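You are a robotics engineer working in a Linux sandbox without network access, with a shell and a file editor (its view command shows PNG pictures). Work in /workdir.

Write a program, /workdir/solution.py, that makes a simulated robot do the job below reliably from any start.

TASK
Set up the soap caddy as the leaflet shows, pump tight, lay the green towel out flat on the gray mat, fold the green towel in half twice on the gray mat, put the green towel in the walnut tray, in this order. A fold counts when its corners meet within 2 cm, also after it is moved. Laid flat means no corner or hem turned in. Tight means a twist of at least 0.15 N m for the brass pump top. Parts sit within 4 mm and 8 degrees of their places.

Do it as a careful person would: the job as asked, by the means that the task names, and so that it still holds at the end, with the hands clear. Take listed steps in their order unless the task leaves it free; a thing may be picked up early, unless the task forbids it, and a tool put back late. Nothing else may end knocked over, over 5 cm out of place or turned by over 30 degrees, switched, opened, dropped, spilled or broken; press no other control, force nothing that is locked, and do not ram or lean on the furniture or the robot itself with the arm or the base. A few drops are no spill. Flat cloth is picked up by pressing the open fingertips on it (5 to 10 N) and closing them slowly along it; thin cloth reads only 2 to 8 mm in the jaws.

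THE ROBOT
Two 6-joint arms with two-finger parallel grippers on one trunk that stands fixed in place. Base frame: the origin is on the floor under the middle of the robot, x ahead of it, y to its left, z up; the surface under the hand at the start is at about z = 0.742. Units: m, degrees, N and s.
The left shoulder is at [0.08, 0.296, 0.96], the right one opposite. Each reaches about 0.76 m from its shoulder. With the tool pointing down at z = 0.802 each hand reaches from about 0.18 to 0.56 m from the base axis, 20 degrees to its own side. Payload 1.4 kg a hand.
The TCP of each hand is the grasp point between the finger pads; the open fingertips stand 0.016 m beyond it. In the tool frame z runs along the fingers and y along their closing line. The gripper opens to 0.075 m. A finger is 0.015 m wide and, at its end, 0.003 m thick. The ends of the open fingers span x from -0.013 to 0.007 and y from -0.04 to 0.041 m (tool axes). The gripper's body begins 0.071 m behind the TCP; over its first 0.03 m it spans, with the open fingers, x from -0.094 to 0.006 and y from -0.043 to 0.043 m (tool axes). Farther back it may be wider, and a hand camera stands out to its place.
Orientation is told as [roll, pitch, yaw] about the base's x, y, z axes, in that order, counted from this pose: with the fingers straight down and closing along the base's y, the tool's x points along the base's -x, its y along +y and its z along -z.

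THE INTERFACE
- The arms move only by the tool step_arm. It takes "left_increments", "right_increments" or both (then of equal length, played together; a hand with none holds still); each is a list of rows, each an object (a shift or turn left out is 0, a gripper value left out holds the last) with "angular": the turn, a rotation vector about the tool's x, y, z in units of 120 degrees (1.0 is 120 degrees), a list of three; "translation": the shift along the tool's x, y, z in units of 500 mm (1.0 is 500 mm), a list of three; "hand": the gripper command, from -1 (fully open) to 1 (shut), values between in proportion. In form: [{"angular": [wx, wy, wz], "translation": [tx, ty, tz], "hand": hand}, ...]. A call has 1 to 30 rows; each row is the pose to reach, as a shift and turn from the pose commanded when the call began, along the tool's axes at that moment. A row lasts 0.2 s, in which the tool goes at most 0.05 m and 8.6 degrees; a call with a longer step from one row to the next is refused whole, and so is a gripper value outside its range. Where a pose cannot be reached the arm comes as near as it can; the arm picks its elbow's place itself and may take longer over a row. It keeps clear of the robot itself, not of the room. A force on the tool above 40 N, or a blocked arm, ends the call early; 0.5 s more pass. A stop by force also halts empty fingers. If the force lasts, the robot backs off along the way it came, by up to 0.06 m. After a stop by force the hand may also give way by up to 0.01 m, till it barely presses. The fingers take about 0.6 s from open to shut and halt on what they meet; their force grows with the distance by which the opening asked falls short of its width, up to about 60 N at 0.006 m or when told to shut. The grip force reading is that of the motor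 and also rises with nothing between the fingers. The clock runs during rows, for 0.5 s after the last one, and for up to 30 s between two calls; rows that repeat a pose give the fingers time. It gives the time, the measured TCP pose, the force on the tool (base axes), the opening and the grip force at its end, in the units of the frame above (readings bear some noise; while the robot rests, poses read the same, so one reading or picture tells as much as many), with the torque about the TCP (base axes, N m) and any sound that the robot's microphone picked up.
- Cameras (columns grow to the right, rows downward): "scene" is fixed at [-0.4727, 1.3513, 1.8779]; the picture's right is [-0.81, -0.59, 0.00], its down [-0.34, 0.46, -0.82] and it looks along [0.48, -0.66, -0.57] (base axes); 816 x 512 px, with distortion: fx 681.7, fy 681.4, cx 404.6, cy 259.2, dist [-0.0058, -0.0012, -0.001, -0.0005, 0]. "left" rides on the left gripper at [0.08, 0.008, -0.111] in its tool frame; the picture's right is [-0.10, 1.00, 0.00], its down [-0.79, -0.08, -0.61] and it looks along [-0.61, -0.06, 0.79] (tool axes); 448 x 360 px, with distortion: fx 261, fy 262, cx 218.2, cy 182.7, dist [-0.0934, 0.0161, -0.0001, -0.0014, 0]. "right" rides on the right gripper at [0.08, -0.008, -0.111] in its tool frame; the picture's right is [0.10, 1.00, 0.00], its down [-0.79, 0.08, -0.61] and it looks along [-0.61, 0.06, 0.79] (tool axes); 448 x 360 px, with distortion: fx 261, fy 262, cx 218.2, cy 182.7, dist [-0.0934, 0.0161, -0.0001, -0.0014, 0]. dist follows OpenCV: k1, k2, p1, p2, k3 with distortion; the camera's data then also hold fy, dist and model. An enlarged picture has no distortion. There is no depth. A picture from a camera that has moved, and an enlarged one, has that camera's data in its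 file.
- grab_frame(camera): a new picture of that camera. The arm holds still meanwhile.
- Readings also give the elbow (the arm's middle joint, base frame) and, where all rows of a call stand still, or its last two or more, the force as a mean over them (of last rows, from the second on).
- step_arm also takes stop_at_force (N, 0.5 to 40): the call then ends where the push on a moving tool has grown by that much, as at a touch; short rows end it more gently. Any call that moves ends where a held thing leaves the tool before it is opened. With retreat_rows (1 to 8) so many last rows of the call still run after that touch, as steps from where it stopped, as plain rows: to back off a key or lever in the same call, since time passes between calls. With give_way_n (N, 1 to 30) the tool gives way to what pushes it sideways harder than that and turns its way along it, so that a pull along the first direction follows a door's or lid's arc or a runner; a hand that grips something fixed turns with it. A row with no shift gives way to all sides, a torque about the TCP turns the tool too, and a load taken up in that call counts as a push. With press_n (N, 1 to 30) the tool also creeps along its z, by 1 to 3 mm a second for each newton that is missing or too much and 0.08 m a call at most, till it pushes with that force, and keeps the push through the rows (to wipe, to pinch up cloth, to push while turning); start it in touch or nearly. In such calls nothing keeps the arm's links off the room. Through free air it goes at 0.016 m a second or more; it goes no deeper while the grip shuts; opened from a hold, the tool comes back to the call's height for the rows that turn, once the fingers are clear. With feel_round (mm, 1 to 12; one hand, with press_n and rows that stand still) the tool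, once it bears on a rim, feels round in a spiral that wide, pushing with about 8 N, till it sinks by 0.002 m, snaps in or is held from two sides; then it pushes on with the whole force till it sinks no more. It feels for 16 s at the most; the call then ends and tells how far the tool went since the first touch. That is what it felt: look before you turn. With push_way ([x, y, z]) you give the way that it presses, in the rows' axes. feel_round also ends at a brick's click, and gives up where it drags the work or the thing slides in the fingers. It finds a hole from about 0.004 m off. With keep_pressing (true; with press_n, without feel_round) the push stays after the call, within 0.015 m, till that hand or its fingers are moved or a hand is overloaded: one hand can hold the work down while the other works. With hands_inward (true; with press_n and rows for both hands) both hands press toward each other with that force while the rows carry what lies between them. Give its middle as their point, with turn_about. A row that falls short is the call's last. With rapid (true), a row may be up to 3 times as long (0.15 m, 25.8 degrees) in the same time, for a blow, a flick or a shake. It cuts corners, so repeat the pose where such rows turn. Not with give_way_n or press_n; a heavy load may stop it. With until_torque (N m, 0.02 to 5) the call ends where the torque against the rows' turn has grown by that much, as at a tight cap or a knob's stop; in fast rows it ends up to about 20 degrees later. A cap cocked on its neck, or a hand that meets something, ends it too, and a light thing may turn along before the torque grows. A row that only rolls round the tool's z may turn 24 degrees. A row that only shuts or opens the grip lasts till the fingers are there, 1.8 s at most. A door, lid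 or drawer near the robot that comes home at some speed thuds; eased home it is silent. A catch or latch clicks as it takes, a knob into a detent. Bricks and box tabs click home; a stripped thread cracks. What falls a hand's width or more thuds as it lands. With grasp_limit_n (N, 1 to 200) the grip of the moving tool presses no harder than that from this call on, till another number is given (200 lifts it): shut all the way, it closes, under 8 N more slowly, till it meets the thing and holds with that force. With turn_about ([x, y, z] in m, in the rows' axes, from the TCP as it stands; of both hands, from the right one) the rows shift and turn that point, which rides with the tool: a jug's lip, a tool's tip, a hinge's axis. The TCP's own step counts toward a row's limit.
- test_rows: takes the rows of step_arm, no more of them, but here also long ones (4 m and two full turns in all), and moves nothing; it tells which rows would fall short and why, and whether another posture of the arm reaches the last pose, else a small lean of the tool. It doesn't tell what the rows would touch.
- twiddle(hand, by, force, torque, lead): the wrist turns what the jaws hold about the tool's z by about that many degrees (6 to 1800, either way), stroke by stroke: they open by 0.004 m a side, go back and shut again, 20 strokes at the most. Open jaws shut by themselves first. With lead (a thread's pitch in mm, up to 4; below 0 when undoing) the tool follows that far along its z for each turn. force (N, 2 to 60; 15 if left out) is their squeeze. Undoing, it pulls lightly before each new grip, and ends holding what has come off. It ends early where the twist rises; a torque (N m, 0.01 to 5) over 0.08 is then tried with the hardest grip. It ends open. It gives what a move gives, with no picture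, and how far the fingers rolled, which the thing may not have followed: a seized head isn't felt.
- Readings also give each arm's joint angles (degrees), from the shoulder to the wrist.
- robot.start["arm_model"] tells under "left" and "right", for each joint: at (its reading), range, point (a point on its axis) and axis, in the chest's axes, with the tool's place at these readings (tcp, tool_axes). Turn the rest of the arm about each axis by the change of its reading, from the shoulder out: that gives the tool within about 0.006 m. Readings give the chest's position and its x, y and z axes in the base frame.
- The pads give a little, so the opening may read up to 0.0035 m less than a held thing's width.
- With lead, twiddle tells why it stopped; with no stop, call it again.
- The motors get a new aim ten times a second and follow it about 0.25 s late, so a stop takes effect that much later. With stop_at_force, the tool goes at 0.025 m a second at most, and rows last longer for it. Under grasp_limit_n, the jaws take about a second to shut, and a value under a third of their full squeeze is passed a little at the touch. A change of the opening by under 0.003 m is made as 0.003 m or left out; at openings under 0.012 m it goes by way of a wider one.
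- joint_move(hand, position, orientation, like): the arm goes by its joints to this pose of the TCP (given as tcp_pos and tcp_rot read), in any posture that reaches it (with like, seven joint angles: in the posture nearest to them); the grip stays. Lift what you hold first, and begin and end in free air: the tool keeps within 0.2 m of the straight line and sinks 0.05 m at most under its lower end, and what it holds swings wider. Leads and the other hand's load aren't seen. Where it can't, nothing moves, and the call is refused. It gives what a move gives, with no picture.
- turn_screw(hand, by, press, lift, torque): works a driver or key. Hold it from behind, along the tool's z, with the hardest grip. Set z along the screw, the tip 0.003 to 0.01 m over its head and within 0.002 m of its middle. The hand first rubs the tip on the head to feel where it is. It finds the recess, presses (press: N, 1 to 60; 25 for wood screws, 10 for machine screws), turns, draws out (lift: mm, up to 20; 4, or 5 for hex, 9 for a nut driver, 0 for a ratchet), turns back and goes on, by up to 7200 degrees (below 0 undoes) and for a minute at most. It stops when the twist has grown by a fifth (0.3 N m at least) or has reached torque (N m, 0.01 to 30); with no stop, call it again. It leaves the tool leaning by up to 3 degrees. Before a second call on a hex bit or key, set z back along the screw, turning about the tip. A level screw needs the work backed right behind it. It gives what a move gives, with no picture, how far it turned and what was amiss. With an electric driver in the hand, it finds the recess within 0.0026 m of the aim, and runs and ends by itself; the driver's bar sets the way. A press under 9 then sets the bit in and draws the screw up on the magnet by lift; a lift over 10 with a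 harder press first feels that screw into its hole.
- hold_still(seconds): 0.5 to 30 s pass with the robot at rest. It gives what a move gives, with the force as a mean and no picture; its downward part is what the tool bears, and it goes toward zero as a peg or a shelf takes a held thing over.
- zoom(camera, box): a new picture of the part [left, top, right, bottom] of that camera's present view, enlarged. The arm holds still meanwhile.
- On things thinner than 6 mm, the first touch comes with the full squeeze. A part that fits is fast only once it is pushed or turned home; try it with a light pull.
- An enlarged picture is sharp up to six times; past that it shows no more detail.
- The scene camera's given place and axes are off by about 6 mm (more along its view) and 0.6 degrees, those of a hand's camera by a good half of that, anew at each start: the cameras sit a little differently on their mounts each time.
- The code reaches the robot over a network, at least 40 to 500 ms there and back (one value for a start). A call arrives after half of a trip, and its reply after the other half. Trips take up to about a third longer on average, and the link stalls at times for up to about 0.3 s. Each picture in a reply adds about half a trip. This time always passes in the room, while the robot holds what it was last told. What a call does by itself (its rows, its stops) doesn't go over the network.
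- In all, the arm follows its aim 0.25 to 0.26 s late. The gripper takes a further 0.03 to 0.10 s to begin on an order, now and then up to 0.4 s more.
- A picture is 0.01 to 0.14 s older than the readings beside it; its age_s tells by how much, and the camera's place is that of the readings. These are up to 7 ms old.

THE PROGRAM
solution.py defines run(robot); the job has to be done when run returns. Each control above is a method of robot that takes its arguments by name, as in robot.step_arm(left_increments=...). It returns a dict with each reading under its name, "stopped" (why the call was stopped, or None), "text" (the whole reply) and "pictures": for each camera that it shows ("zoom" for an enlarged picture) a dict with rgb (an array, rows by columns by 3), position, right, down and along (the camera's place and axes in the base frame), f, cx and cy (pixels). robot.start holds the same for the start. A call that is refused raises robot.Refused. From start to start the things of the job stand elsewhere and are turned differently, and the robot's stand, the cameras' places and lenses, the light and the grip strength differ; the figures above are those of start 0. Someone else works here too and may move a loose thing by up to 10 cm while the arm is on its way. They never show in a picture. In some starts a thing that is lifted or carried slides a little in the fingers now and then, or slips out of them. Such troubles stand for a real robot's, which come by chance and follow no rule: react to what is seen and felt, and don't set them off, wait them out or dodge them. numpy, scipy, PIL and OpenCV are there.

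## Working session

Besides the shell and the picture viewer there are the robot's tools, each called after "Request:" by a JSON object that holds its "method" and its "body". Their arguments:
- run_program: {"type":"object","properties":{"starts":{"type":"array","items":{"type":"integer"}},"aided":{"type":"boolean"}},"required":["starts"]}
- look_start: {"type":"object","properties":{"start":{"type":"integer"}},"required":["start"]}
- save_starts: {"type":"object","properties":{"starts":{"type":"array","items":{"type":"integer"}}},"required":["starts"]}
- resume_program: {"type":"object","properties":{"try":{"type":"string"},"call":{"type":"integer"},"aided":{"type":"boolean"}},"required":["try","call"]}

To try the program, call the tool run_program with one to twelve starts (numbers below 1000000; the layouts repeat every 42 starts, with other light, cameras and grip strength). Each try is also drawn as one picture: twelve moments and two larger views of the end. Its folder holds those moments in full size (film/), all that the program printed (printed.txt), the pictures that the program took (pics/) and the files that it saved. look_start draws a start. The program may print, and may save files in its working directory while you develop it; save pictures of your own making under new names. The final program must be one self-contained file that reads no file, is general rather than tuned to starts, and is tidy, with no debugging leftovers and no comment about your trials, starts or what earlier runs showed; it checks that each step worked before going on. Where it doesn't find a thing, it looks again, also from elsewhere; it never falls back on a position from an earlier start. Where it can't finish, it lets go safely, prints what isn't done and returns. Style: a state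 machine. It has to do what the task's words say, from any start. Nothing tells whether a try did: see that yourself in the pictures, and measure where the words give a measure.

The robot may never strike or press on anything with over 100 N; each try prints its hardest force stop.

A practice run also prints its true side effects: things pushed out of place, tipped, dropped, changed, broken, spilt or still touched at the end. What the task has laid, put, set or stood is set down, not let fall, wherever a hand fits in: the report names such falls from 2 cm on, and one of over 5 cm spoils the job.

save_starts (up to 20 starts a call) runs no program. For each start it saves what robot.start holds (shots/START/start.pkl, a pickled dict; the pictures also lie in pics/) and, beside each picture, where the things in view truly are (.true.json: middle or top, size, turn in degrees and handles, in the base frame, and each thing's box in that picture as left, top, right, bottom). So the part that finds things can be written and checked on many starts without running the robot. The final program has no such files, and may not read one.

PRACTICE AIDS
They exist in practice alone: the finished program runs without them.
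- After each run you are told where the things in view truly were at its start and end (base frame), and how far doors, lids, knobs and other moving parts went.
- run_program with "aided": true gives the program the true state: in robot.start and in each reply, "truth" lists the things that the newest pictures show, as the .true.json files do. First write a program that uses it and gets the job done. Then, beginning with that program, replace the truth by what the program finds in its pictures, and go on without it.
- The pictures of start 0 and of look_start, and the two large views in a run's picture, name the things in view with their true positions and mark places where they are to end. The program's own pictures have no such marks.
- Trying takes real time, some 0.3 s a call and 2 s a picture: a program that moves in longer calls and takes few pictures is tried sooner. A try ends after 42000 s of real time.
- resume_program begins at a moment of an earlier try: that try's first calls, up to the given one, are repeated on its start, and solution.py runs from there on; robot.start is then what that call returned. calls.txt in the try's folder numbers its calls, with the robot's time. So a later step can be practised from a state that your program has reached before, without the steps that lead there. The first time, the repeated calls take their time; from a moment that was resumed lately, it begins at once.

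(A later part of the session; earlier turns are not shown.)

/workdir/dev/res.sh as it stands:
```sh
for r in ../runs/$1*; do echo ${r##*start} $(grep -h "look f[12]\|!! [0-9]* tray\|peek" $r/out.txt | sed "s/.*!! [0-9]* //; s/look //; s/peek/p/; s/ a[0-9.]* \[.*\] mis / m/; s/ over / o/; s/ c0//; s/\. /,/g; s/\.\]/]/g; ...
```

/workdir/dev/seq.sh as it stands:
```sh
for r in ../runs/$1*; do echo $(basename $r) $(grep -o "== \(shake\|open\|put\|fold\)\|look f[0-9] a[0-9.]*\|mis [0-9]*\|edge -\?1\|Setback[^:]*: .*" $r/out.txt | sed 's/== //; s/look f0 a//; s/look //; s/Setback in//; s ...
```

```bash
cd /workdir/dev; ls; ls src; wc -l src/*
```

```text
a.png
a_.py
b.png
build.py
c10.py
c11.py
c12.py
c4.py
c5.py
c6.pkl
c6.py
c6_2.pkl
c6_21.pkl
c7.py
c8.py
c9.py
cal1.py
cal2.py
cal3.py
cal_006_start0.pkl
col.py
cr.py
dry.py
e1.py
ed.py
f0.py
f0b.py
f0c.py
f1.py
f1b.py
f1c.py
f2.py
f3.py
f4.py
fits.py
flat.py
fric.py
g1.py
g10.png
g11.png
g12.png
g13.png
g2.py
g3.py
g30.png
g31.png
g32.png
g33.png
g4.py
g5.py
g6.py
g7.py
g8.py
geo.py
held.py
lg.py
lib0.py
lq.py
mk.sh
mont.py
o1.py
o2.py
o3.py
o4.py
o5.py
o6.py
o7.py
o8.py
ov.py
pk.py
pl.py
pp.py
pv.py
rec.py
rect.py
replay.py
res.sh
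rj.py
rv.py
seq.sh
sheet.py
sheet0.png
sheet12.png
sheet18.png
sheet6.png
sol.py
sol_024.py
src
src_052
src_053
src_056
src_057
src_058
stops.py
t_a.py
t_b.py
t_c.py
t_caddy.py
t_cal.py
t_job.py
t_parts.py
t_sweep.py
t_towel.py
t_twice.py
table.py
tc.py
tq.py
tq2.py
tr.py
tt.py
tv.py
tv1.py
tv2.py
tv3.py
v.sh
x.py
x2.py
zq.py
zs.py
10_geometry.py
20_things.py
30_vision.py
40_motion.py
50_scout.py
60_parts.py
70_cloth.py
80_towel.py
90_job.py
   236 src/10_geometry.py
   246 src/20_things.py
   474 src/30_vision.py
   312 src/40_motion.py
   226 src/50_scout.py
   373 src/60_parts.py
   307 src/70_cloth.py
   276 src/80_towel.py
   182 src/90_job.py
  2632 total
```

```bash
cd /workdir/dev; sh seq.sh 059; sh res.sh 059
```

```text
059_start106 0.33 m112 S "S the towel out": the jaws missed the towel 0.32 m113 S "S the towel out": the towel hangs in a lump 0.22 m127 S 0.56 m87 O 0.95 m15 F 0.98 m10 fold f1 a1.03 m7 fold f2 a1.01 m8 put m7 f2 a0.99 m7 S "S the towel out": the towel hangs in a lump 0.21 m131 S "S the towel out": the towel hangs in a lump 0.17 m134 S "S the towel out": the towel hangs in a lump 0.24 m124 S "S the towel out": the towel hangs in a lump 0.21 m131 S 0.57 m84 O 0.99 m9 fold f1 a1.02 m5 fold f2 a1.03 m12 put m9
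059_start109 0.27 m125 S 0.54 m85 O 0.99 m9 fold f1 a1.04 m6 fold f2 a0.98 m8 put m8 f2 a0.96 m13 S "S the towel out": the towel hangs in a lump 0.17 m142 S "S the towel out": the towel hangs in a lump "at the towel": the towel was not found 0.25 m134 S "S the towel out": the left hand lacks the reach or the room 0.06 m180 S "S the towel out": the towel hangs in a lump 0.13 m160 S "S the towel out": the towel has moved 0.15 m153 S "S the towel out": the towel hangs in a lump 0.13 m148 S 0.56 m84 O 0.94 m15 F 0.88 m30 B 0.85 m29 F 0.88 m20 B 0.94 m18 F 0.94 m15 B 0.89 m21 F 0.88 m48 S 0.54 m80 O
059_start123 0.29 m117 S 0.42 m88 O 0.56 m81 S 0.56 m89 O 0.94 m19 F 0.97 m12 fold f1 a1.02 m6 fold f2 a1.01 m9 put m11 f2 a0.98 m8 S "S the towel out": the towel hangs in a lump 0.18 m134 S "S the towel out": the towel hangs in a lump "at the towel": the towel was not found "at the towel": the towel was not found "at the towel": the towel was not found "at the towel": the towel was not found "at the towel": the towel was not found "at the towel": the towel was not found "at the towel": the towel was not found "at the towel": the towel was not found "at the towel": the towel was not found "at the towel": the towel was not found "at the towel": the towel was not found "at the towel": the tow
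059_start129 0.33 m114 S 0.56 m85 O 0.96 m17 F 0.97 m12 fold f1 a1.04 m7 fold f2 a1.02 m7 put m8 f2 a0.94 m13 S "S the towel out": the towel hangs in a lump 0.18 m137 S "S the towel out": the towel hangs in a lump 0.17 m133 S "S the towel out": the towel has moved 0.17 m133 S "S the towel out": the towel hangs in a lump 0.18 m141 S "S the towel out": the towel hangs in a lump 0.22 m139 S "S the towel out": the towel hangs in a lump 0.22 m133 S 0.60 m89 O 0.98 m12 F 0.98 m11 F 0.99 m11 fold f1 a1.05 m8 fold f2 a1.17 m31 S "S the towel out": the towel hangs in a lump 0.21 m143 S "S the towel out": the towel hangs in a lump 0.22 m136 S "S the towel out": the towel hangs in a lump 0.14 m156 S "S th
059_start89 0.26 m128 S 0.54 m83 O 0.95 m12 F 0.97 m12 fold f1 a1.03 m4 fold f2 a1.01 m7 put m6 f2 a0.97 m7 S "S the towel out": the towel hangs in a lump 0.17 m140 S "S the towel out": the towel hangs in a lump 0.22 m139 S "S the towel out": the towel hangs in a lump 0.22 m133 S "S the towel out": the towel hangs in a lump 0.17 m144 S "S the towel out": the jaws missed the towel 0.17 m147 S "S the towel out": the towel hangs in a lump 0.22 m142 S 0.59 m82 O 0.92 m23 F 0.95 m23 B 0.71 m53 F 0.95 m14 B 0.74 m50 "lay the towel flat": the jaws missed the towel 0.78 m52 B "lay the towel flat": the towel slipped or caught on something 0.74 m48 "lay the towel flat": the jaws missed the towel 0.79 m49
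059_start91 0.30 m118 S 0.52 m86 O 0.73 m68 F 0.75 m64 B 0.97 m16 F 0.98 m13 fold f1 a1.05 m8 fold f2 a1.02 m6 put m11 f2 a0.93 m10 S "S the towel out": the towel hangs in a lump 0.16 m146 S "S the towel out": the towel hangs in a lump 0.16 m138 S "S the towel out": the towel hangs in a lump 0.26 m138 S "S the towel out": the towel hangs in a lump 0.20 m134 S 0.56 m90 open "open the towel": the jaws missed the towel 0.56 m90 S 0.58 m91 O "open the towel": the towel slipped or caught on something 0.34 m115 S "S the towel out": the jaws missed the towel 0.34 m114 S "S the towel out": the towel hangs in a lump 0.19 m139 S 0.47 m107 O 0.51 m91 S 0.54 m93 open "open the towel": the towel has moved 0
059_start96 0.28 m117 S 0.40 m88 O 0.58 m80 S 0.42 m87 O 0.83 m46 F 0.83 m49 B 0.99 m10 fold f1 a1.06 m12 fold f2 a1.10 m10 put m7 f2 a0.98 m8 S "S the towel out": the towel hangs in a lump 0.19 m129 S "S the towel out": the towel hangs in a lump 0.18 m149 S "S the towel out": the towel hangs in a lump 0.19 m147 S "S the towel out": the towel hangs in a lump 0.15 m151 S "S the towel out": the towel hangs in a lump 0.21 m141 S "S the towel out": the towel hangs in a lump 0.24 m130 S 0.47 m94 open "open the towel": the jaws missed the towel 0.48 m92 S 0.55 m82 O 0.92 m30 F 0.90 m43 B 0.84 m35 F 0.96 m14 F 0.97 m14 fold f1 a1.05 m7 fold f2 a1.11 m12 put "put the towel in the tray": a move lies beyo
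059_start97 0.30 m120 S 0.52 m81 O 0.67 m63 S 0.35 m87 S 0.39 m93 S 0.59 m105 O 0.98 m10 fold f1 a1.04 m7 fold f2 a1.02 m9 put m7 f2 a0.95 m6 S "S the towel out": the towel hangs in a lump 0.19 m134 S "S the towel out": the towel hangs in a lump 0.16 m146 S "S the towel out": the towel hangs in a lump 0.29 m114 S "S the towel out": the towel hangs in a lump 0.19 m143 S "S the towel out": the towel has moved 0.23 m136 S "S the towel out": the towel hangs in a lump 0.18 m143 S 0.55 m78 O 0.98 m10 fold f1 a1.03 m8 fold f2 a0.98 m7 put m7
106 p[4,5]/1 p[2,-8]/9 f1m7o-13[[-1,5],[3,9]] p[2,0]/14 f2m8o-62[-2,3,6,-7][1,1,-0,-2]=13 traym7o-11@[10,-8][1,3,5,-8][-1,-1,1,1]=13 p[3,0]/13 f2m7o261[1,3,5,-8][-1,-1,1,1]=13 p[4,7]/1 p[2,-8]/11 f1m5o-14[[3,5],[5,9]] p[13,-2]/1 f2m12o-52[-8,-3,13,-3][-2,1,1,0]=21 traym9o-1@[-9,15][-7,-4,13,-2][-0,1,-2,1]=21 p[-2,2]/16
109 p[6,2]/2 p[-2,2]/13 f1m6o-19[[-2,4],[6,11]] p[1,-3]/11 f2m8o-54[-4,1,7,-4][6,4,-4,-7]=15 traym8o-12@[-2,12][-2,-1,7,-4][6,5,-4,-7]=13 p[-3,6]/13 f2m13o228[-2,-1,7,-4][6,5,-4,-7]=13
123 p[-0,3]/2 p[-0,2]/9 f1m6o-1[[1,-1],[-4,4]] p[10,-7]/19 f2m9o-5[0,-1,9,-8][1,2,-4,1]=17 traym11o-15@[3,-8][3,0,7,-10][-0,2,-4,3]=18 p[-3,4]/13 f2m8o254[3,0,7,-10][-0,2,-4,3]=18
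129 p[1,10]/2 p[1,-2]/8 f1m7o8[[0,2],[0,7]] p[5,-4]/17 f2m7o-2[1,2,-9,6][1,2,-0,-3]=15 traym8o-20@[-1,-5][2,2,5,-9][1,2,-4,1]=15 p[-1,5]/14 f2m13o286[2,2,5,-9][1,2,-4,1]=15 p[7,7]/2 p[1,2]/12 f1m8o-8[[0,6],[3,11]] p[-2,-1]/27 f2m31o22c389[-117,43,50,24][44,-13,-14,-18]=177
89 p[3,7]/2 p[-1,-1]/13 f1m4o-21[[-1,5],[6,10]] p[2,-2]/17 f2m7o-26[-2,3,7,-8][2,1,0,-4]=16 traym6o-17@[4,-5][1,3,5,-8][0,0,-0,-0]=13 p[1,-0]/16 f2m7o244[1,3,5,-8][0,0,-0,-0]=13
91 p[4,6]/3 p[0,3]/16 f1m8o-15[[-1,6],[9,14]] p[-2,-4]/8 f2m6o-51[-5,1,4,0][3,2,0,-5]=9 traym11o-6@[1,23][-3,1,3,-0][3,3,-1,-4]=8 p[0,2]/8 f2m10o228[-3,1,3,-0][3,3,-1,-4]=8
96 p[2,6]/4 p[-1,0]/5 f1m12o-16[[4,1],[-1,4]] p[15,-6]/15 f2m10o-72[-8,-7,14,1][-7,0,0,6]=23 traym7o-7@[-4,21][-5,8,-4,1][-4,-1,1,4]=13 p[-0,-11]/10 f2m8o230c11[-5,8,-4,1][-4,-1,1,4]=13 p[-1,6]/2 p[-1,1]/10 f1m7o-12[[2,1],[-4,6]] p[14,5]/19 f2m12o-28[-5,-2,12,-5][-6,-3,2,7]=19 f2m12o-24[-4,-3,12,-5][-5,-3,2,6]=18
97 p[4,4]/4 p[-1,1]/8 f1m7o-9[[-2,6],[1,8]] p[6,0]/12 f2m9o-5[-5,-0,8,-3][2,1,-1,-3]=14 traym7o-6@[9,-1][-3,-1,7,-4][-0,-0,-1,1]=12 p[2,1]/13 f2m6o245[-3,-1,7,-4][-0,-0,-1,1]=12 p[5,1]/2 p[2,-0]/17 f1m8o-1[[-5,4],[2,12]] p[8,3]/2 f2m7o-13[-5,1,9,-5][6,1,-1,-5]=15 traym7o-5@[-1,18][1,0,5,-7][2,1,-1,-2]=12 p[1,1]/12
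```

```bash
cd /workdir/dev; cat src/90_job.py; cat src/80_towel.py
```

```text
# ---------------------------------------------------------------- the job

class Job:
    """The state machine. Each state does its step, checks it, and gives the next state.

    The steps with the towel are checked by the state that looks at it. A setback leads through the
    states that free the hands back to the step, which is tried a limited number of times.
    """
    LOOK = 'look at the towel'
    GOALS = ('bottle in its pocket', 'pump on and tight', 'candle in its pocket', 'dish in its pocket',
             'soap in the dish', 'towel flat on the mat', 'first fold', 'second fold', 'towel in the tray')
    CADDY_TRIES, TOWEL_TRIES = 5, 36

    def __init__(self, robot):
        self.body = Body(robot)
        self.scout = Scout(self.body)
        self.fitter = Fitter(self.body, self.scout)
        self.laundry = Laundry(self.body, self.scout)
        self.troubles = (Setback, robot.Refused)
        self.reached, self.resume = 0, None
        self.towel, self.is_askew, self.lays = None, False, []
        self.folds = self.carries = self.shakes = 0
        self.caddy_states = {
            'find the things': self.find_things,
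            'seat the bottle': lambda: self.seat('bottle', 1, 'seat the pump'),
            'seat the pump': lambda: self.seat('pump', 1, 'tighten the pump'),
            'tighten the pump': self.tighten_pump,
            'seat the candle': lambda: self.seat('candle', 3, 'seat the dish'),
            'seat the dish': lambda: self.seat('dish', 4, 'seat the soap'),
            'seat the soap': lambda: self.seat('soap', 4, 'check the caddy'),
            'check the caddy': self.check_caddy,
            'find the tray': self.find_tray,
        }
        self.towel_states = {
            self.LOOK: self.look_at_towel,
            'shake the towel out': self.shake_out,
            'open the towel': self.open_out,
            'lay the towel flat': self.lay_flat,
            'fold the towel': self.fold,
            'put the towel in the tray': self.stow,
        }
        self.hand_states = {'set down': self.set_down, 'let go': self.let_go, 'withdraw': self.withdraw}

    def find_things(self):
        self.scout.survey_left()
        return 'seat the bottle'

    def seat(self, name, reached, following):
        if name == 'bottle':
            self.fitter.clear_the_way()
        self.fitter.place(name)
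        self.reached = reached
        return following

    def tighten_pump(self):
        if not self.fitter.tighten():
            return 'seat the bottle'
        self.reached = 2
        return 'seat the candle'

    def check_caddy(self):
        """Looks whether all parts still sit in their places; goes back to the first that does not."""
        doubtful = self.scout.doubtful_parts(self.body.left)
        for name in [name for name in SEATS if name in doubtful]:
            if not self.fitter.is_seated(name):
                self.reached = list(SEATS).index(name)
                return f'seat the {name}'
        self.reached = 5
        return 'find the tray'

    def find_tray(self):
        self.scout.survey_right()
        return self.LOOK

    def look_at_towel(self):
        """Checks the last step with the towel and chooses the one that it needs next."""
        towel = self.towel = self.laundry.locate(2 ** self.folds)
        note(self.laundry, 'look f%d a%.2f %s mis %.0f over %.0f c%d' % (self.folds, towel.share(self.folds), (towel.size * 1e3).round(), towel.misfit(self.folds) * 1e3, towel.overhang(self.laundry.mat.pose, MAT_SIZE) * 1e3, towel.creases(self.folds)), 2)  # DEV
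        in_place = self.carries < 3 if self.carries else self.laundry.lies_well(towel)
        if towel.is_neat(self.folds) and in_place and not self.is_askew:
            self.reached = 6 + self.folds
            return 'fold the towel' if self.folds < 2 else 'put the towel in the tray'
        self.reached = 5
        if not self.folds and towel.share() > 0.68 and self.lays.count('ahead') < 4:
            return 'lay the towel flat'
        if not self.folds and towel.share() > 0.4 and np.ptp(towel.outline[:, 1]) > 0.36 and not self.lays:
            return 'open the towel'
        return 'shake the towel out'

    def shake_out(self):
        """Starts over with the towel. A packet is taken by its top layer, and so is a lump at every other try."""
        by_its_top = self.towel.share() < 0.35 and (self.folds > 0 or self.shakes % 2 == 1)
        self.is_askew, self.lays, self.folds, self.carries, self.shakes = False, [], 0, 0, self.shakes + 1
        self.laundry.shake_out(self.towel, by_its_top)
        self.shakes = 0
        return self.LOOK

    def open_out(self):
        self.lays.append('open')
        self.laundry.lay_out(self.towel.upper_edge(), 1)
        return self.LOOK

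    def lay_flat(self):
        """Lays the towel anew by its far edge; where that edge needs to hang free, once by the near one."""
        far, near = (norm(left[0] - right[0]) for left, right in map(self.towel.edge, (1, -1)))
        patience = 2 if self.towel.share() > 0.955 else 1
        is_stuck = far < min(near - 0.015, 0.325) or self.lays[-patience:] == ['ahead'] * patience
        way = -1 if is_stuck and self.lays[-1:] != ['back'] else 1
        self.lays.append('ahead' if way > 0 else 'back')
        self.laundry.lay_out(self.towel.edge(way), way)
        return self.LOOK

    def fold(self):
        self.is_askew = not (self.laundry.fold_across if self.folds else self.laundry.fold_lengthwise)(self.towel)
        self.folds += 1
        return self.LOOK

    def stow(self):
        self.carries += 1
        self.laundry.stow(self.towel)
        towel = self.laundry.look_in_tray()
        note(self.laundry, 'tray a%.2f %s mis %.0f over %.0f at %s' % (towel.share(2), (towel.size * 1e3).round(), towel.misfit(2) * 1e3, towel.overhang(self.laundry.tray.pose, TRAY_SIZE) * 1e3, ((towel.middle - self.laundry.tray.centre())[:2] * 1e3).round()), 2)  # DEV
        if not towel.is_neat(2) or towel.overhang(self.laundry.tray.pose, TRAY_SIZE) > 0.004:
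            return self.LOOK
        self.is_askew = not self.laundry.corners_meet(self.body.right, towel, 1, towel.square_corner(1, 1), 4)
        if self.is_askew:
            return self.LOOK
        self.reached = len(self.GOALS)
        return 'withdraw'

    def set_down(self):
        """Puts down on the mat what the hands still hold."""
        body = self.body
        if self.towel:
            self.laundry.put_down()
        elif body.left.held and body.left.width > 0.012:
            body.rise(body.left)
            self.fitter.set_aside()
        return 'let go'

    def let_go(self):
        """Opens the jaws and lifts them clear; a part that they still hold is let straight down first."""
        body = self.body
        for arm in (body.left, body.right):
            if arm.held and arm.width > 0.012:
                body.glide(arm, raised(arm.pose(), TABLE - arm.held.foot()), pace=0.005, stop_at_force=12)
            if arm.held:
                arm.held.pose, arm.held = None, None
            if not arm.opening:
                body.set_jaws([arm], min(OPEN, arm.width + 0.012))
            if arm.pose()[2, 3] < TABLE + 0.15:
                body.rise(arm, 0.08)
        return self.resume

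    def withdraw(self):
        for arm in (self.body.right, self.body.left):
            self.body.park(arm)

    def after_setback(self, state):
        if state in self.hand_states:
            return {'set down': 'let go', 'let go': self.resume, 'withdraw': None}[state]
        self.resume = state if state in self.caddy_states else self.LOOK
        return 'set down'

    def run(self, state='find the things'):
        states, tries = {**self.caddy_states, **self.towel_states, **self.hand_states}, Counter()
        while state:
            tries[state] += state not in self.hand_states
            if tries[state] > (self.CADDY_TRIES if state in self.caddy_states else self.TOWEL_TRIES):
                state = 'withdraw'
            try:
                checkpoint(self.body, state, lays=self.lays, folds=self.folds)  # DEV
                state = states[state]()
            except self.troubles as trouble:
                print(f'Setback in "{state}": {trouble}')
                state = self.after_setback(state)
        missing = self.GOALS[self.reached:]
        print('Not done: ' + ', '.join(missing) if missing else 'All done')


def run(robot):
    Job(robot).run()
# ---------------------------------------------------------------- spreading, folding and stowing the towel

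HANDY_REACH = 0.42
NEAREST_HEM = 0.222
CORNER_GAP = 0.0205


class Laundry:
    """The steps with the towel. Paths are given as (ahead, left, up) from the middle of the working place."""

    def __init__(self, body, scout):
        self.body, self.scout, self.hands = body, scout, Hands(body)
        self.mat, self.tray = body.things['mat'], body.things['tray']
        self.both = (body.left, body.right)

    def centre(self):
        """Where the flat towel's middle is to lie: on the mat, as handy for the arms as that allows."""
        middle = on_mat(self.mat.pose[:3, 3])
        return middle + np.clip((HANDY_REACH * AHEAD - middle) * [0.35, 0.1, 0], -0.015, 0.022)

    def lies_well(self, patch):
        """Whether the towel is on the mat, and not too near the robot for upright hands."""
        return patch.overhang(self.mat.pose, MAT_SIZE) < 0.014 and patch.outline[:, 0].min() > NEAREST_HEM

    def span(self):
        return norm(fingertips(self.body.left) - fingertips(self.body.right))

    def look(self, layers=1):
        """The towel on the mat, as both cameras show it."""
        crossing_first = sorted(self.both, key=lambda arm: arm.way * (fingertips(arm) - self.centre())[1])
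        views = [self.hands.lookout(arm) for arm in crossing_first]
        patch = self.hands.patch(views, self.centre(), layers)
        if len(patch.unsure):
            views += [self.hands.lookout(arm, 20 * DEG) for arm in self.both]
            patch = self.hands.patch(views, self.centre(), layers)
        return patch

    def look_at(self, arm, place, layers):
        views = []
        for distance in (0.32, 0.3):
            self.body.aim(arm, on_mat(place, 0.02), distance, views, 25 * DEG)
            views.append(self.body.picture(arm))
        return self.hands.patch(views, place, layers)

    def locate(self, layers):
        """The towel wherever it lies: on the mat, else as the hand on its side of the table sees it."""
        patch = self.look(layers)
        if patch.area > 0.006 and abs(patch.middle[1] - self.centre()[1]) < 0.19:
            return patch
        for arm in self.both[::-1]:
            self.hands.stand_by(self.body.other(arm))
            patch = self.hands.patch(self.scout.sweep(arm), self.centre() + [0.1, 0.3 * arm.way, 0], 4)
            if patch.area > 0.006:
                return self.look_at(arm, patch.middle, 4)
        raise Setback('the towel was not found')

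    def lead_both(self, path, span, toe=None, pace=0.025):
        """Leads the hands abreast along a path of (ahead, up), turning them outward to the toe (degrees)."""
        points = self.centre() + np.insert(path, 1, 0, axis=1)
        yaws = None if toe is None else {arm: arm.way * toe * DEG for arm in self.both}
        self.hands.lead({arm: points + span / 2 * arm.way * LEFT for arm in self.both}, yaws, pace)

    def stretch(self, ahead, height, most, toe):
        """Brings the hands abreast and draws them apart until the cloth between them is taut."""
        self.lead_both([(ahead, height)], self.span(), toe)
        while self.span() < most - 0.02:
            before = self.span()
            self.lead_both([(ahead, height)], min(before + 0.045, most))
            print(' span', round(self.span() * 1e3), end='')  # DEV
            if self.span() < before + 0.015:
                break

    def put_down(self):
        """Lowers what the hands hold of the towel, away from the caddy and the table's edge."""
        places = {arm: fingertips(arm) - self.centre() for arm in self.both if not arm.opening and arm.width > EMPTY}
        for arm in [arm for arm, place in places.items() if place[2] < 0.04]:
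            self.hands.let_go([arm])
            self.hands.stand_by(arm)
            del places[arm]
        for arm, place in places.items():
            if place[2] > 0.2 and len(places) == 1:
                place[:2] = -0.04, 0.13 * arm.way
        if places:
            self.hands.lead({arm: [self.centre() + np.clip(place, [-0.1, -1, 0], [0.12, 0.19, 0.03])]
                             for arm, place in places.items()})
            self.hands.let_go(places)

    def take_heap(self, patch, by_its_top):
        """Pinches the towel as it lies: by its top, or by a tip or an edge that is easy to get at. Gives the arm."""
        hands, random, aside = self.hands, self.body.random, patch.middle[1] - self.centre()[1]
        arm = self.body.left if (patch.middle[1] if abs(aside) < 0.15 else aside) > 0 else self.body.right
        hands.stand_by(self.body.other(arm))
        if by_its_top:
            hands.pinch({arm: hands.poise(arm, on_mat(patch.middle, 0.02), [arm.outward(patch.middle)], OPEN)})
            return arm
        tips = patch.sharp_corners() + [patch.corner(-heading(arm.outward(patch.middle) + random.normal() / 2))]
        costs = [hands.approaches(arm, *corner_pinch(tip))[1].min() + 0.4 * rank + 1.2 * random.random()
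                 for rank, tip in enumerate(tips)]
        costs[-1] += 1
        print('tips', np.array(costs))  # DEV
        hands.pinch({arm: hands.poise_at_corner(arm, tips[np.argmin(costs)])})
        return arm

    def trail(self, arm):
        """Lets the towel hang from one hand, then lays it out toward that hand's side, its lowest corner trailing."""
        hands, side, here = self.hands, arm.way * LEFT, on_mat(fingertips(arm))
        middle = self.centre() + [-0.04, 0.01 if arm.way > 0 else -0.06, 0]
        inward = unit(middle - here)
        lift = [here + 0.04 * inward + 0.2 * UP, here + 0.12 * inward + 0.34 * UP, middle - 0.18 * side + 0.4 * UP]
        hands.lead({arm: lift}, {arm: -50 * arm.way * DEG})
        arc = [middle + out * side + up * UP for out, up in ((-0.12, 0.36), (0.04, 0.24), (0.18, 0.1))]
        hands.lead({arm: arc}, {arm: -70 * arm.way * DEG})

    def take_tail(self, arm):
        """Pinches the tip that trails on this hand's side while the other hand holds the towel."""
        for last in (False, True):
            tail = self.hands.patch([self.hands.lookout(arm)], self.centre()).corner(arm.way * LEFT)
            if norm(tail[0] - fingertips(self.body.other(arm))) < 0.19:
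                raise Setback('the towel hangs in a lump')
            try:
                return self.hands.pinch({arm: self.hands.poise_at_corner(arm, tail)})
            except Setback:
                if last:
                    raise
                self.hands.let_go([arm])

    def shake_out(self, patch, by_its_top):
        """Passes the towel from hand to hand until they hold opposite corners, and lays it down doubled."""
        arm = self.take_heap(patch, by_its_top)
        for passes_left in range(6, -1, -1):
            self.trail(arm)
            self.take_tail(self.body.other(arm))
            note(self, 'trail %s %.3f' % (arm.side, self.span()))  # DEV
            self.stretch(-0.03, 0.1, 0.43, -35)
            note(self, 'stretched %.3f' % self.span())  # DEV
            if self.span() > 0.39 or not passes_left:
                break
            self.lead_both([(-0.03, 0.035)], self.span() - 0.01)
            self.hands.let_go([arm])
            self.hands.stand_by(arm)
            arm = self.body.other(arm)
        span = self.span() - 0.006
        self.lead_both([(0, 0.24), (0.14, 0.24)], span, -50)
        note(self, 'diagonal %.3f' % self.span(), 1)  # DEV
        arc = [(0.13, 0.215), (0.07, 0.19), (0, 0.15), (-0.07, 0.08), (-0.11, 0.02), (-0.115, 0.006)]
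        self.lead_both(arc, span, -70)
        self.hands.let_go(self.both)

    def lay_out(self, edge, way):
        """Lifts the towel by the corners of a long edge and lays it down in a shallow arc, ahead (1) or back (-1)."""
        hands, normal = self.hands, np.cross(edge[0][0] - edge[1][0], UP)
        hands.pinch({arm: hands.poise_at_corner(arm, corner, bearing(normal) + arm.way * way * 35 * DEG)
                     for arm, corner in zip(self.both, edge)})
        note(self, 'edge %d' % way)  # DEV
        hands.lead({arm: [fingertips(arm) + 0.08 * UP] for arm in self.both})
        self.stretch(0, 0.25, 0.34, 20 * way)
        span = self.span() - 0.003
        self.lead_both([(-0.14 * way, 0.25)], span)
        note(self, 'hang %.3f' % self.span(), 1)  # DEV
        arc = np.array([(-0.135, 0.22), (-0.07, 0.19), (0, 0.135), (0.06, 0.07), (0.1, 0.02), (0.115, 0.003)])
        self.lead_both(arc * [way, 1], span, 35 * way)
        hands.let_go(self.both)

    def seen_corners(self, arm, patch, end, sides, moved, layers):
        """Corners at one end of the towel, which has moved about so far, as this hand's camera shows them."""
        seen = self.hands.patch([self.body.picture(arm)], patch.end(end) + moved, layers, 0.2)
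        return [seen.corner(end * patch.along + side * patch.across, patch.square_corner(end, side) + moved)[0]
                for side in sides]

    def corners_meet(self, arm, patch, end, corner, layers):
        """Whether the layers meet at the place of the far corner at one end, as seen from straight above."""
        place, ways = on_mat(corner, 0.005 * layers), (end * patch.along, patch.across)
        self.body.aim(arm, place, 0.21, insistence=15)
        view = self.body.picture(arm, place - 0.012 * sum(ways), 0.11)
        outer, upper = layer_corners(view, place, ways)
        peek(self, view, corner, ways, layers, outer, upper)  # DEV
        return max(norm(outer), norm(outer - upper)) < CORNER_GAP

    def fold_lengthwise(self, patch):
        """Lays the near edge on the far one with both hands, drawing the towel closer; tells whether it meets.

        The hands stop short by the hem that they hold, which unrolls as they open and go on. The upper
        layer goes a little to the left, as the inside of the second fold will push its right end out again.
        """
        hands, ahead, poses = Hands(self.body, 25), patch.across, {}
        for arm in self.both:
            tip, outward = patch.square_corner(arm.way, -1), arm.way * patch.along
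            pose = hands.poise(arm, on_mat(tip + 0.012 * ahead - 0.02 * outward), [bearing(-outward)], 0.04)
            poses[arm] = shift(hands.drift(arm, tip, outward - ahead)) @ pose
        hands.pinch(poses)
        note(self, 'pinched')  # DEV

        def lead(origins, path):
            hands.lead({arm: [on_mat(origins[arm] + forth * ahead, up) for forth, up in path] for arm in self.both},
                       pace=0.013)

        draw = np.clip(patch.middle[0] + 0.05 - HANDY_REACH, 0, 0.11)
        aside = {arm: between(poses[arm], arm.pose())[0] @ patch.along - 0.018 * arm.way + 0.007 for arm in self.both}
        lead({arm: fingertips(arm) for arm in self.both}, [(-draw, 0.03), (0.033 - draw, 0.055), (0.113 - draw, 0.09)])
        corners = {arm: self.seen_corners(arm, patch, arm.way, [1], -(draw + 0.01) * ahead, 1)[0] for arm in self.both}
        goals = {arm: corners[arm] - (0.036 - 0.003 * arm.way) * ahead + aside[arm] * patch.along for arm in self.both}
        note(self, 'apex')  # DEV
        lead(goals, [(-0.035, 0.065), (-0.015, 0.045), (0, 0.03)])
        lead(goals, [(0, 0.02)])
        note(self, 'over')  # DEV
        self.body.set_jaws(self.both, 0.03, wait=3)
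        lead(goals, [(0.025, 0.022), (0.02, 0.08)])
        return all(self.corners_meet(arm, patch, arm.way, corners[arm], 2) for arm in self.both)

    def poise_at_end(self, hands, arm, patch, bite, opening, layers, lean=0.0):
        """Gives the pose to pinch the middle of the folded towel's right end, one finger coming down beside it."""
        mark = patch.end(-1)
        pose = hands.poise(arm, on_mat(mark + bite * patch.along), [bearing(patch.across)], opening, -lean)
        return shift(hands.drift(arm, mark, -patch.along, layers) @ patch.along * patch.along) @ pose

    def fold_across(self, patch):
        """Lays the right end on the left one, drawing the towel toward the right arm; tells whether it meets.

        The ends are lined up by the crease, which lies flatter than the open corners and so shows more truly.
        """
        hands = Hands(self.body, 10)
        arm, leftmost = (self.body.left, 0.235) if patch.middle[1] > 0.075 else (self.body.right, 0.09)

        def lead(near, far, path):
            origin = near + (far - near) @ patch.along / 2 * patch.along + from_crease * patch.across
            hands.lead({arm: [on_mat(origin + forth * patch.along, up) for forth, up in path]}, pace=0.015)

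        hands.stand_by(self.body.other(arm))
        pose = self.poise_at_end(hands, arm, patch, 0.012, 0.055, 2)
        self.body.glide(arm, shift(-0.02 * patch.across) @ arm.pose())
        near, far = self.seen_corners(arm, patch, -1, (-1, 1), 0, 2)
        hands.pinch({arm: pose})
        from_crease = (fingertips(arm) - near) @ patch.across - 0.002
        note(self, 'pinched %.1f' % (from_crease * 1e3))  # DEV
        draw = np.clip(patch.end(1)[1] - leftmost, 0, 0.13)
        lead(near, far, [(0.01 - draw / 3, 0.04), (0.02 - draw, 0.06), (0.12 - draw, 0.11), (0.18 - draw, 0.135),
                         (0.25 - draw, 0.095)])
        near, far = self.seen_corners(arm, patch, 1, (-1, 1), -draw * patch.along, 2)
        note(self, 'near')  # DEV
        lead(near, far, [(-0.043, 0.045)])
        lead(near, far, [(-0.041, 0.032)])
        note(self, 'over')  # DEV
        hands.let_go([arm], 0.04)
        hands.stand_by(self.body.right)
        return self.corners_meet(self.body.left, patch, 1, far, 4)

    def look_in_tray(self):
        """Finds the tray anew, and gives what shows of the towel in and around it."""
        arm = self.body.right
        if self.tray.pose is None:
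            self.scout.search(arm, self.tray, [])
        patch = self.look_at(arm, self.tray.centre(), 4)
        if not self.scout.confirm(patch.views[-1:], self.tray):
            self.scout.search(arm, self.tray, patch.views)
        return patch

    def stow(self, patch):
        """Draws the folded towel into the tray by its closed end, which keeps its layers in line."""
        hands, arm = self.hands, self.body.right
        hands.stand_by(self.body.left)
        self.look_in_tray()
        pose = self.poise_at_end(hands, arm, patch, 0.025, OPEN, 4, 14 * DEG)
        hands.pinch({arm: pose})
        note(self, 'pinched')  # DEV
        swing = wrap(bearing(self.tray.pose[:3, 1]) - bearing(patch.along), np.pi)
        middle = on_mat(patch.middle + between(pose, arm.pose())[0] - 0.015 * patch.along)
        move = shift(self.tray.pose[:3, 3] + 0.006 * UP) @ turn('z', swing) @ shift(-middle)
        path = [(0, 0), (0, 0.03), (-0.02, 0.06), (0.13, 0.06), (0.04, 0.05), (0.01, 0.025), (0.01, 0.004)]
        stops = np.array([shift(back * patch.along + up * UP) @ arm.pose() for back, up in path])
        stops[3:] = move @ stops[3:]
        stops = [stop for k, stop in enumerate(stops) if k not in (3, 4) or stop[1, 3] < stops[2, 1, 3]]
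        for part in (stops[:-1], stops[-2:]):
            hands.carry({arm: np.vstack([line(a, b, 0.004, 2 * DEG) for a, b in zip(part, part[1:])])}, 0.015)
        hands.let_go([arm], 0.06)
```

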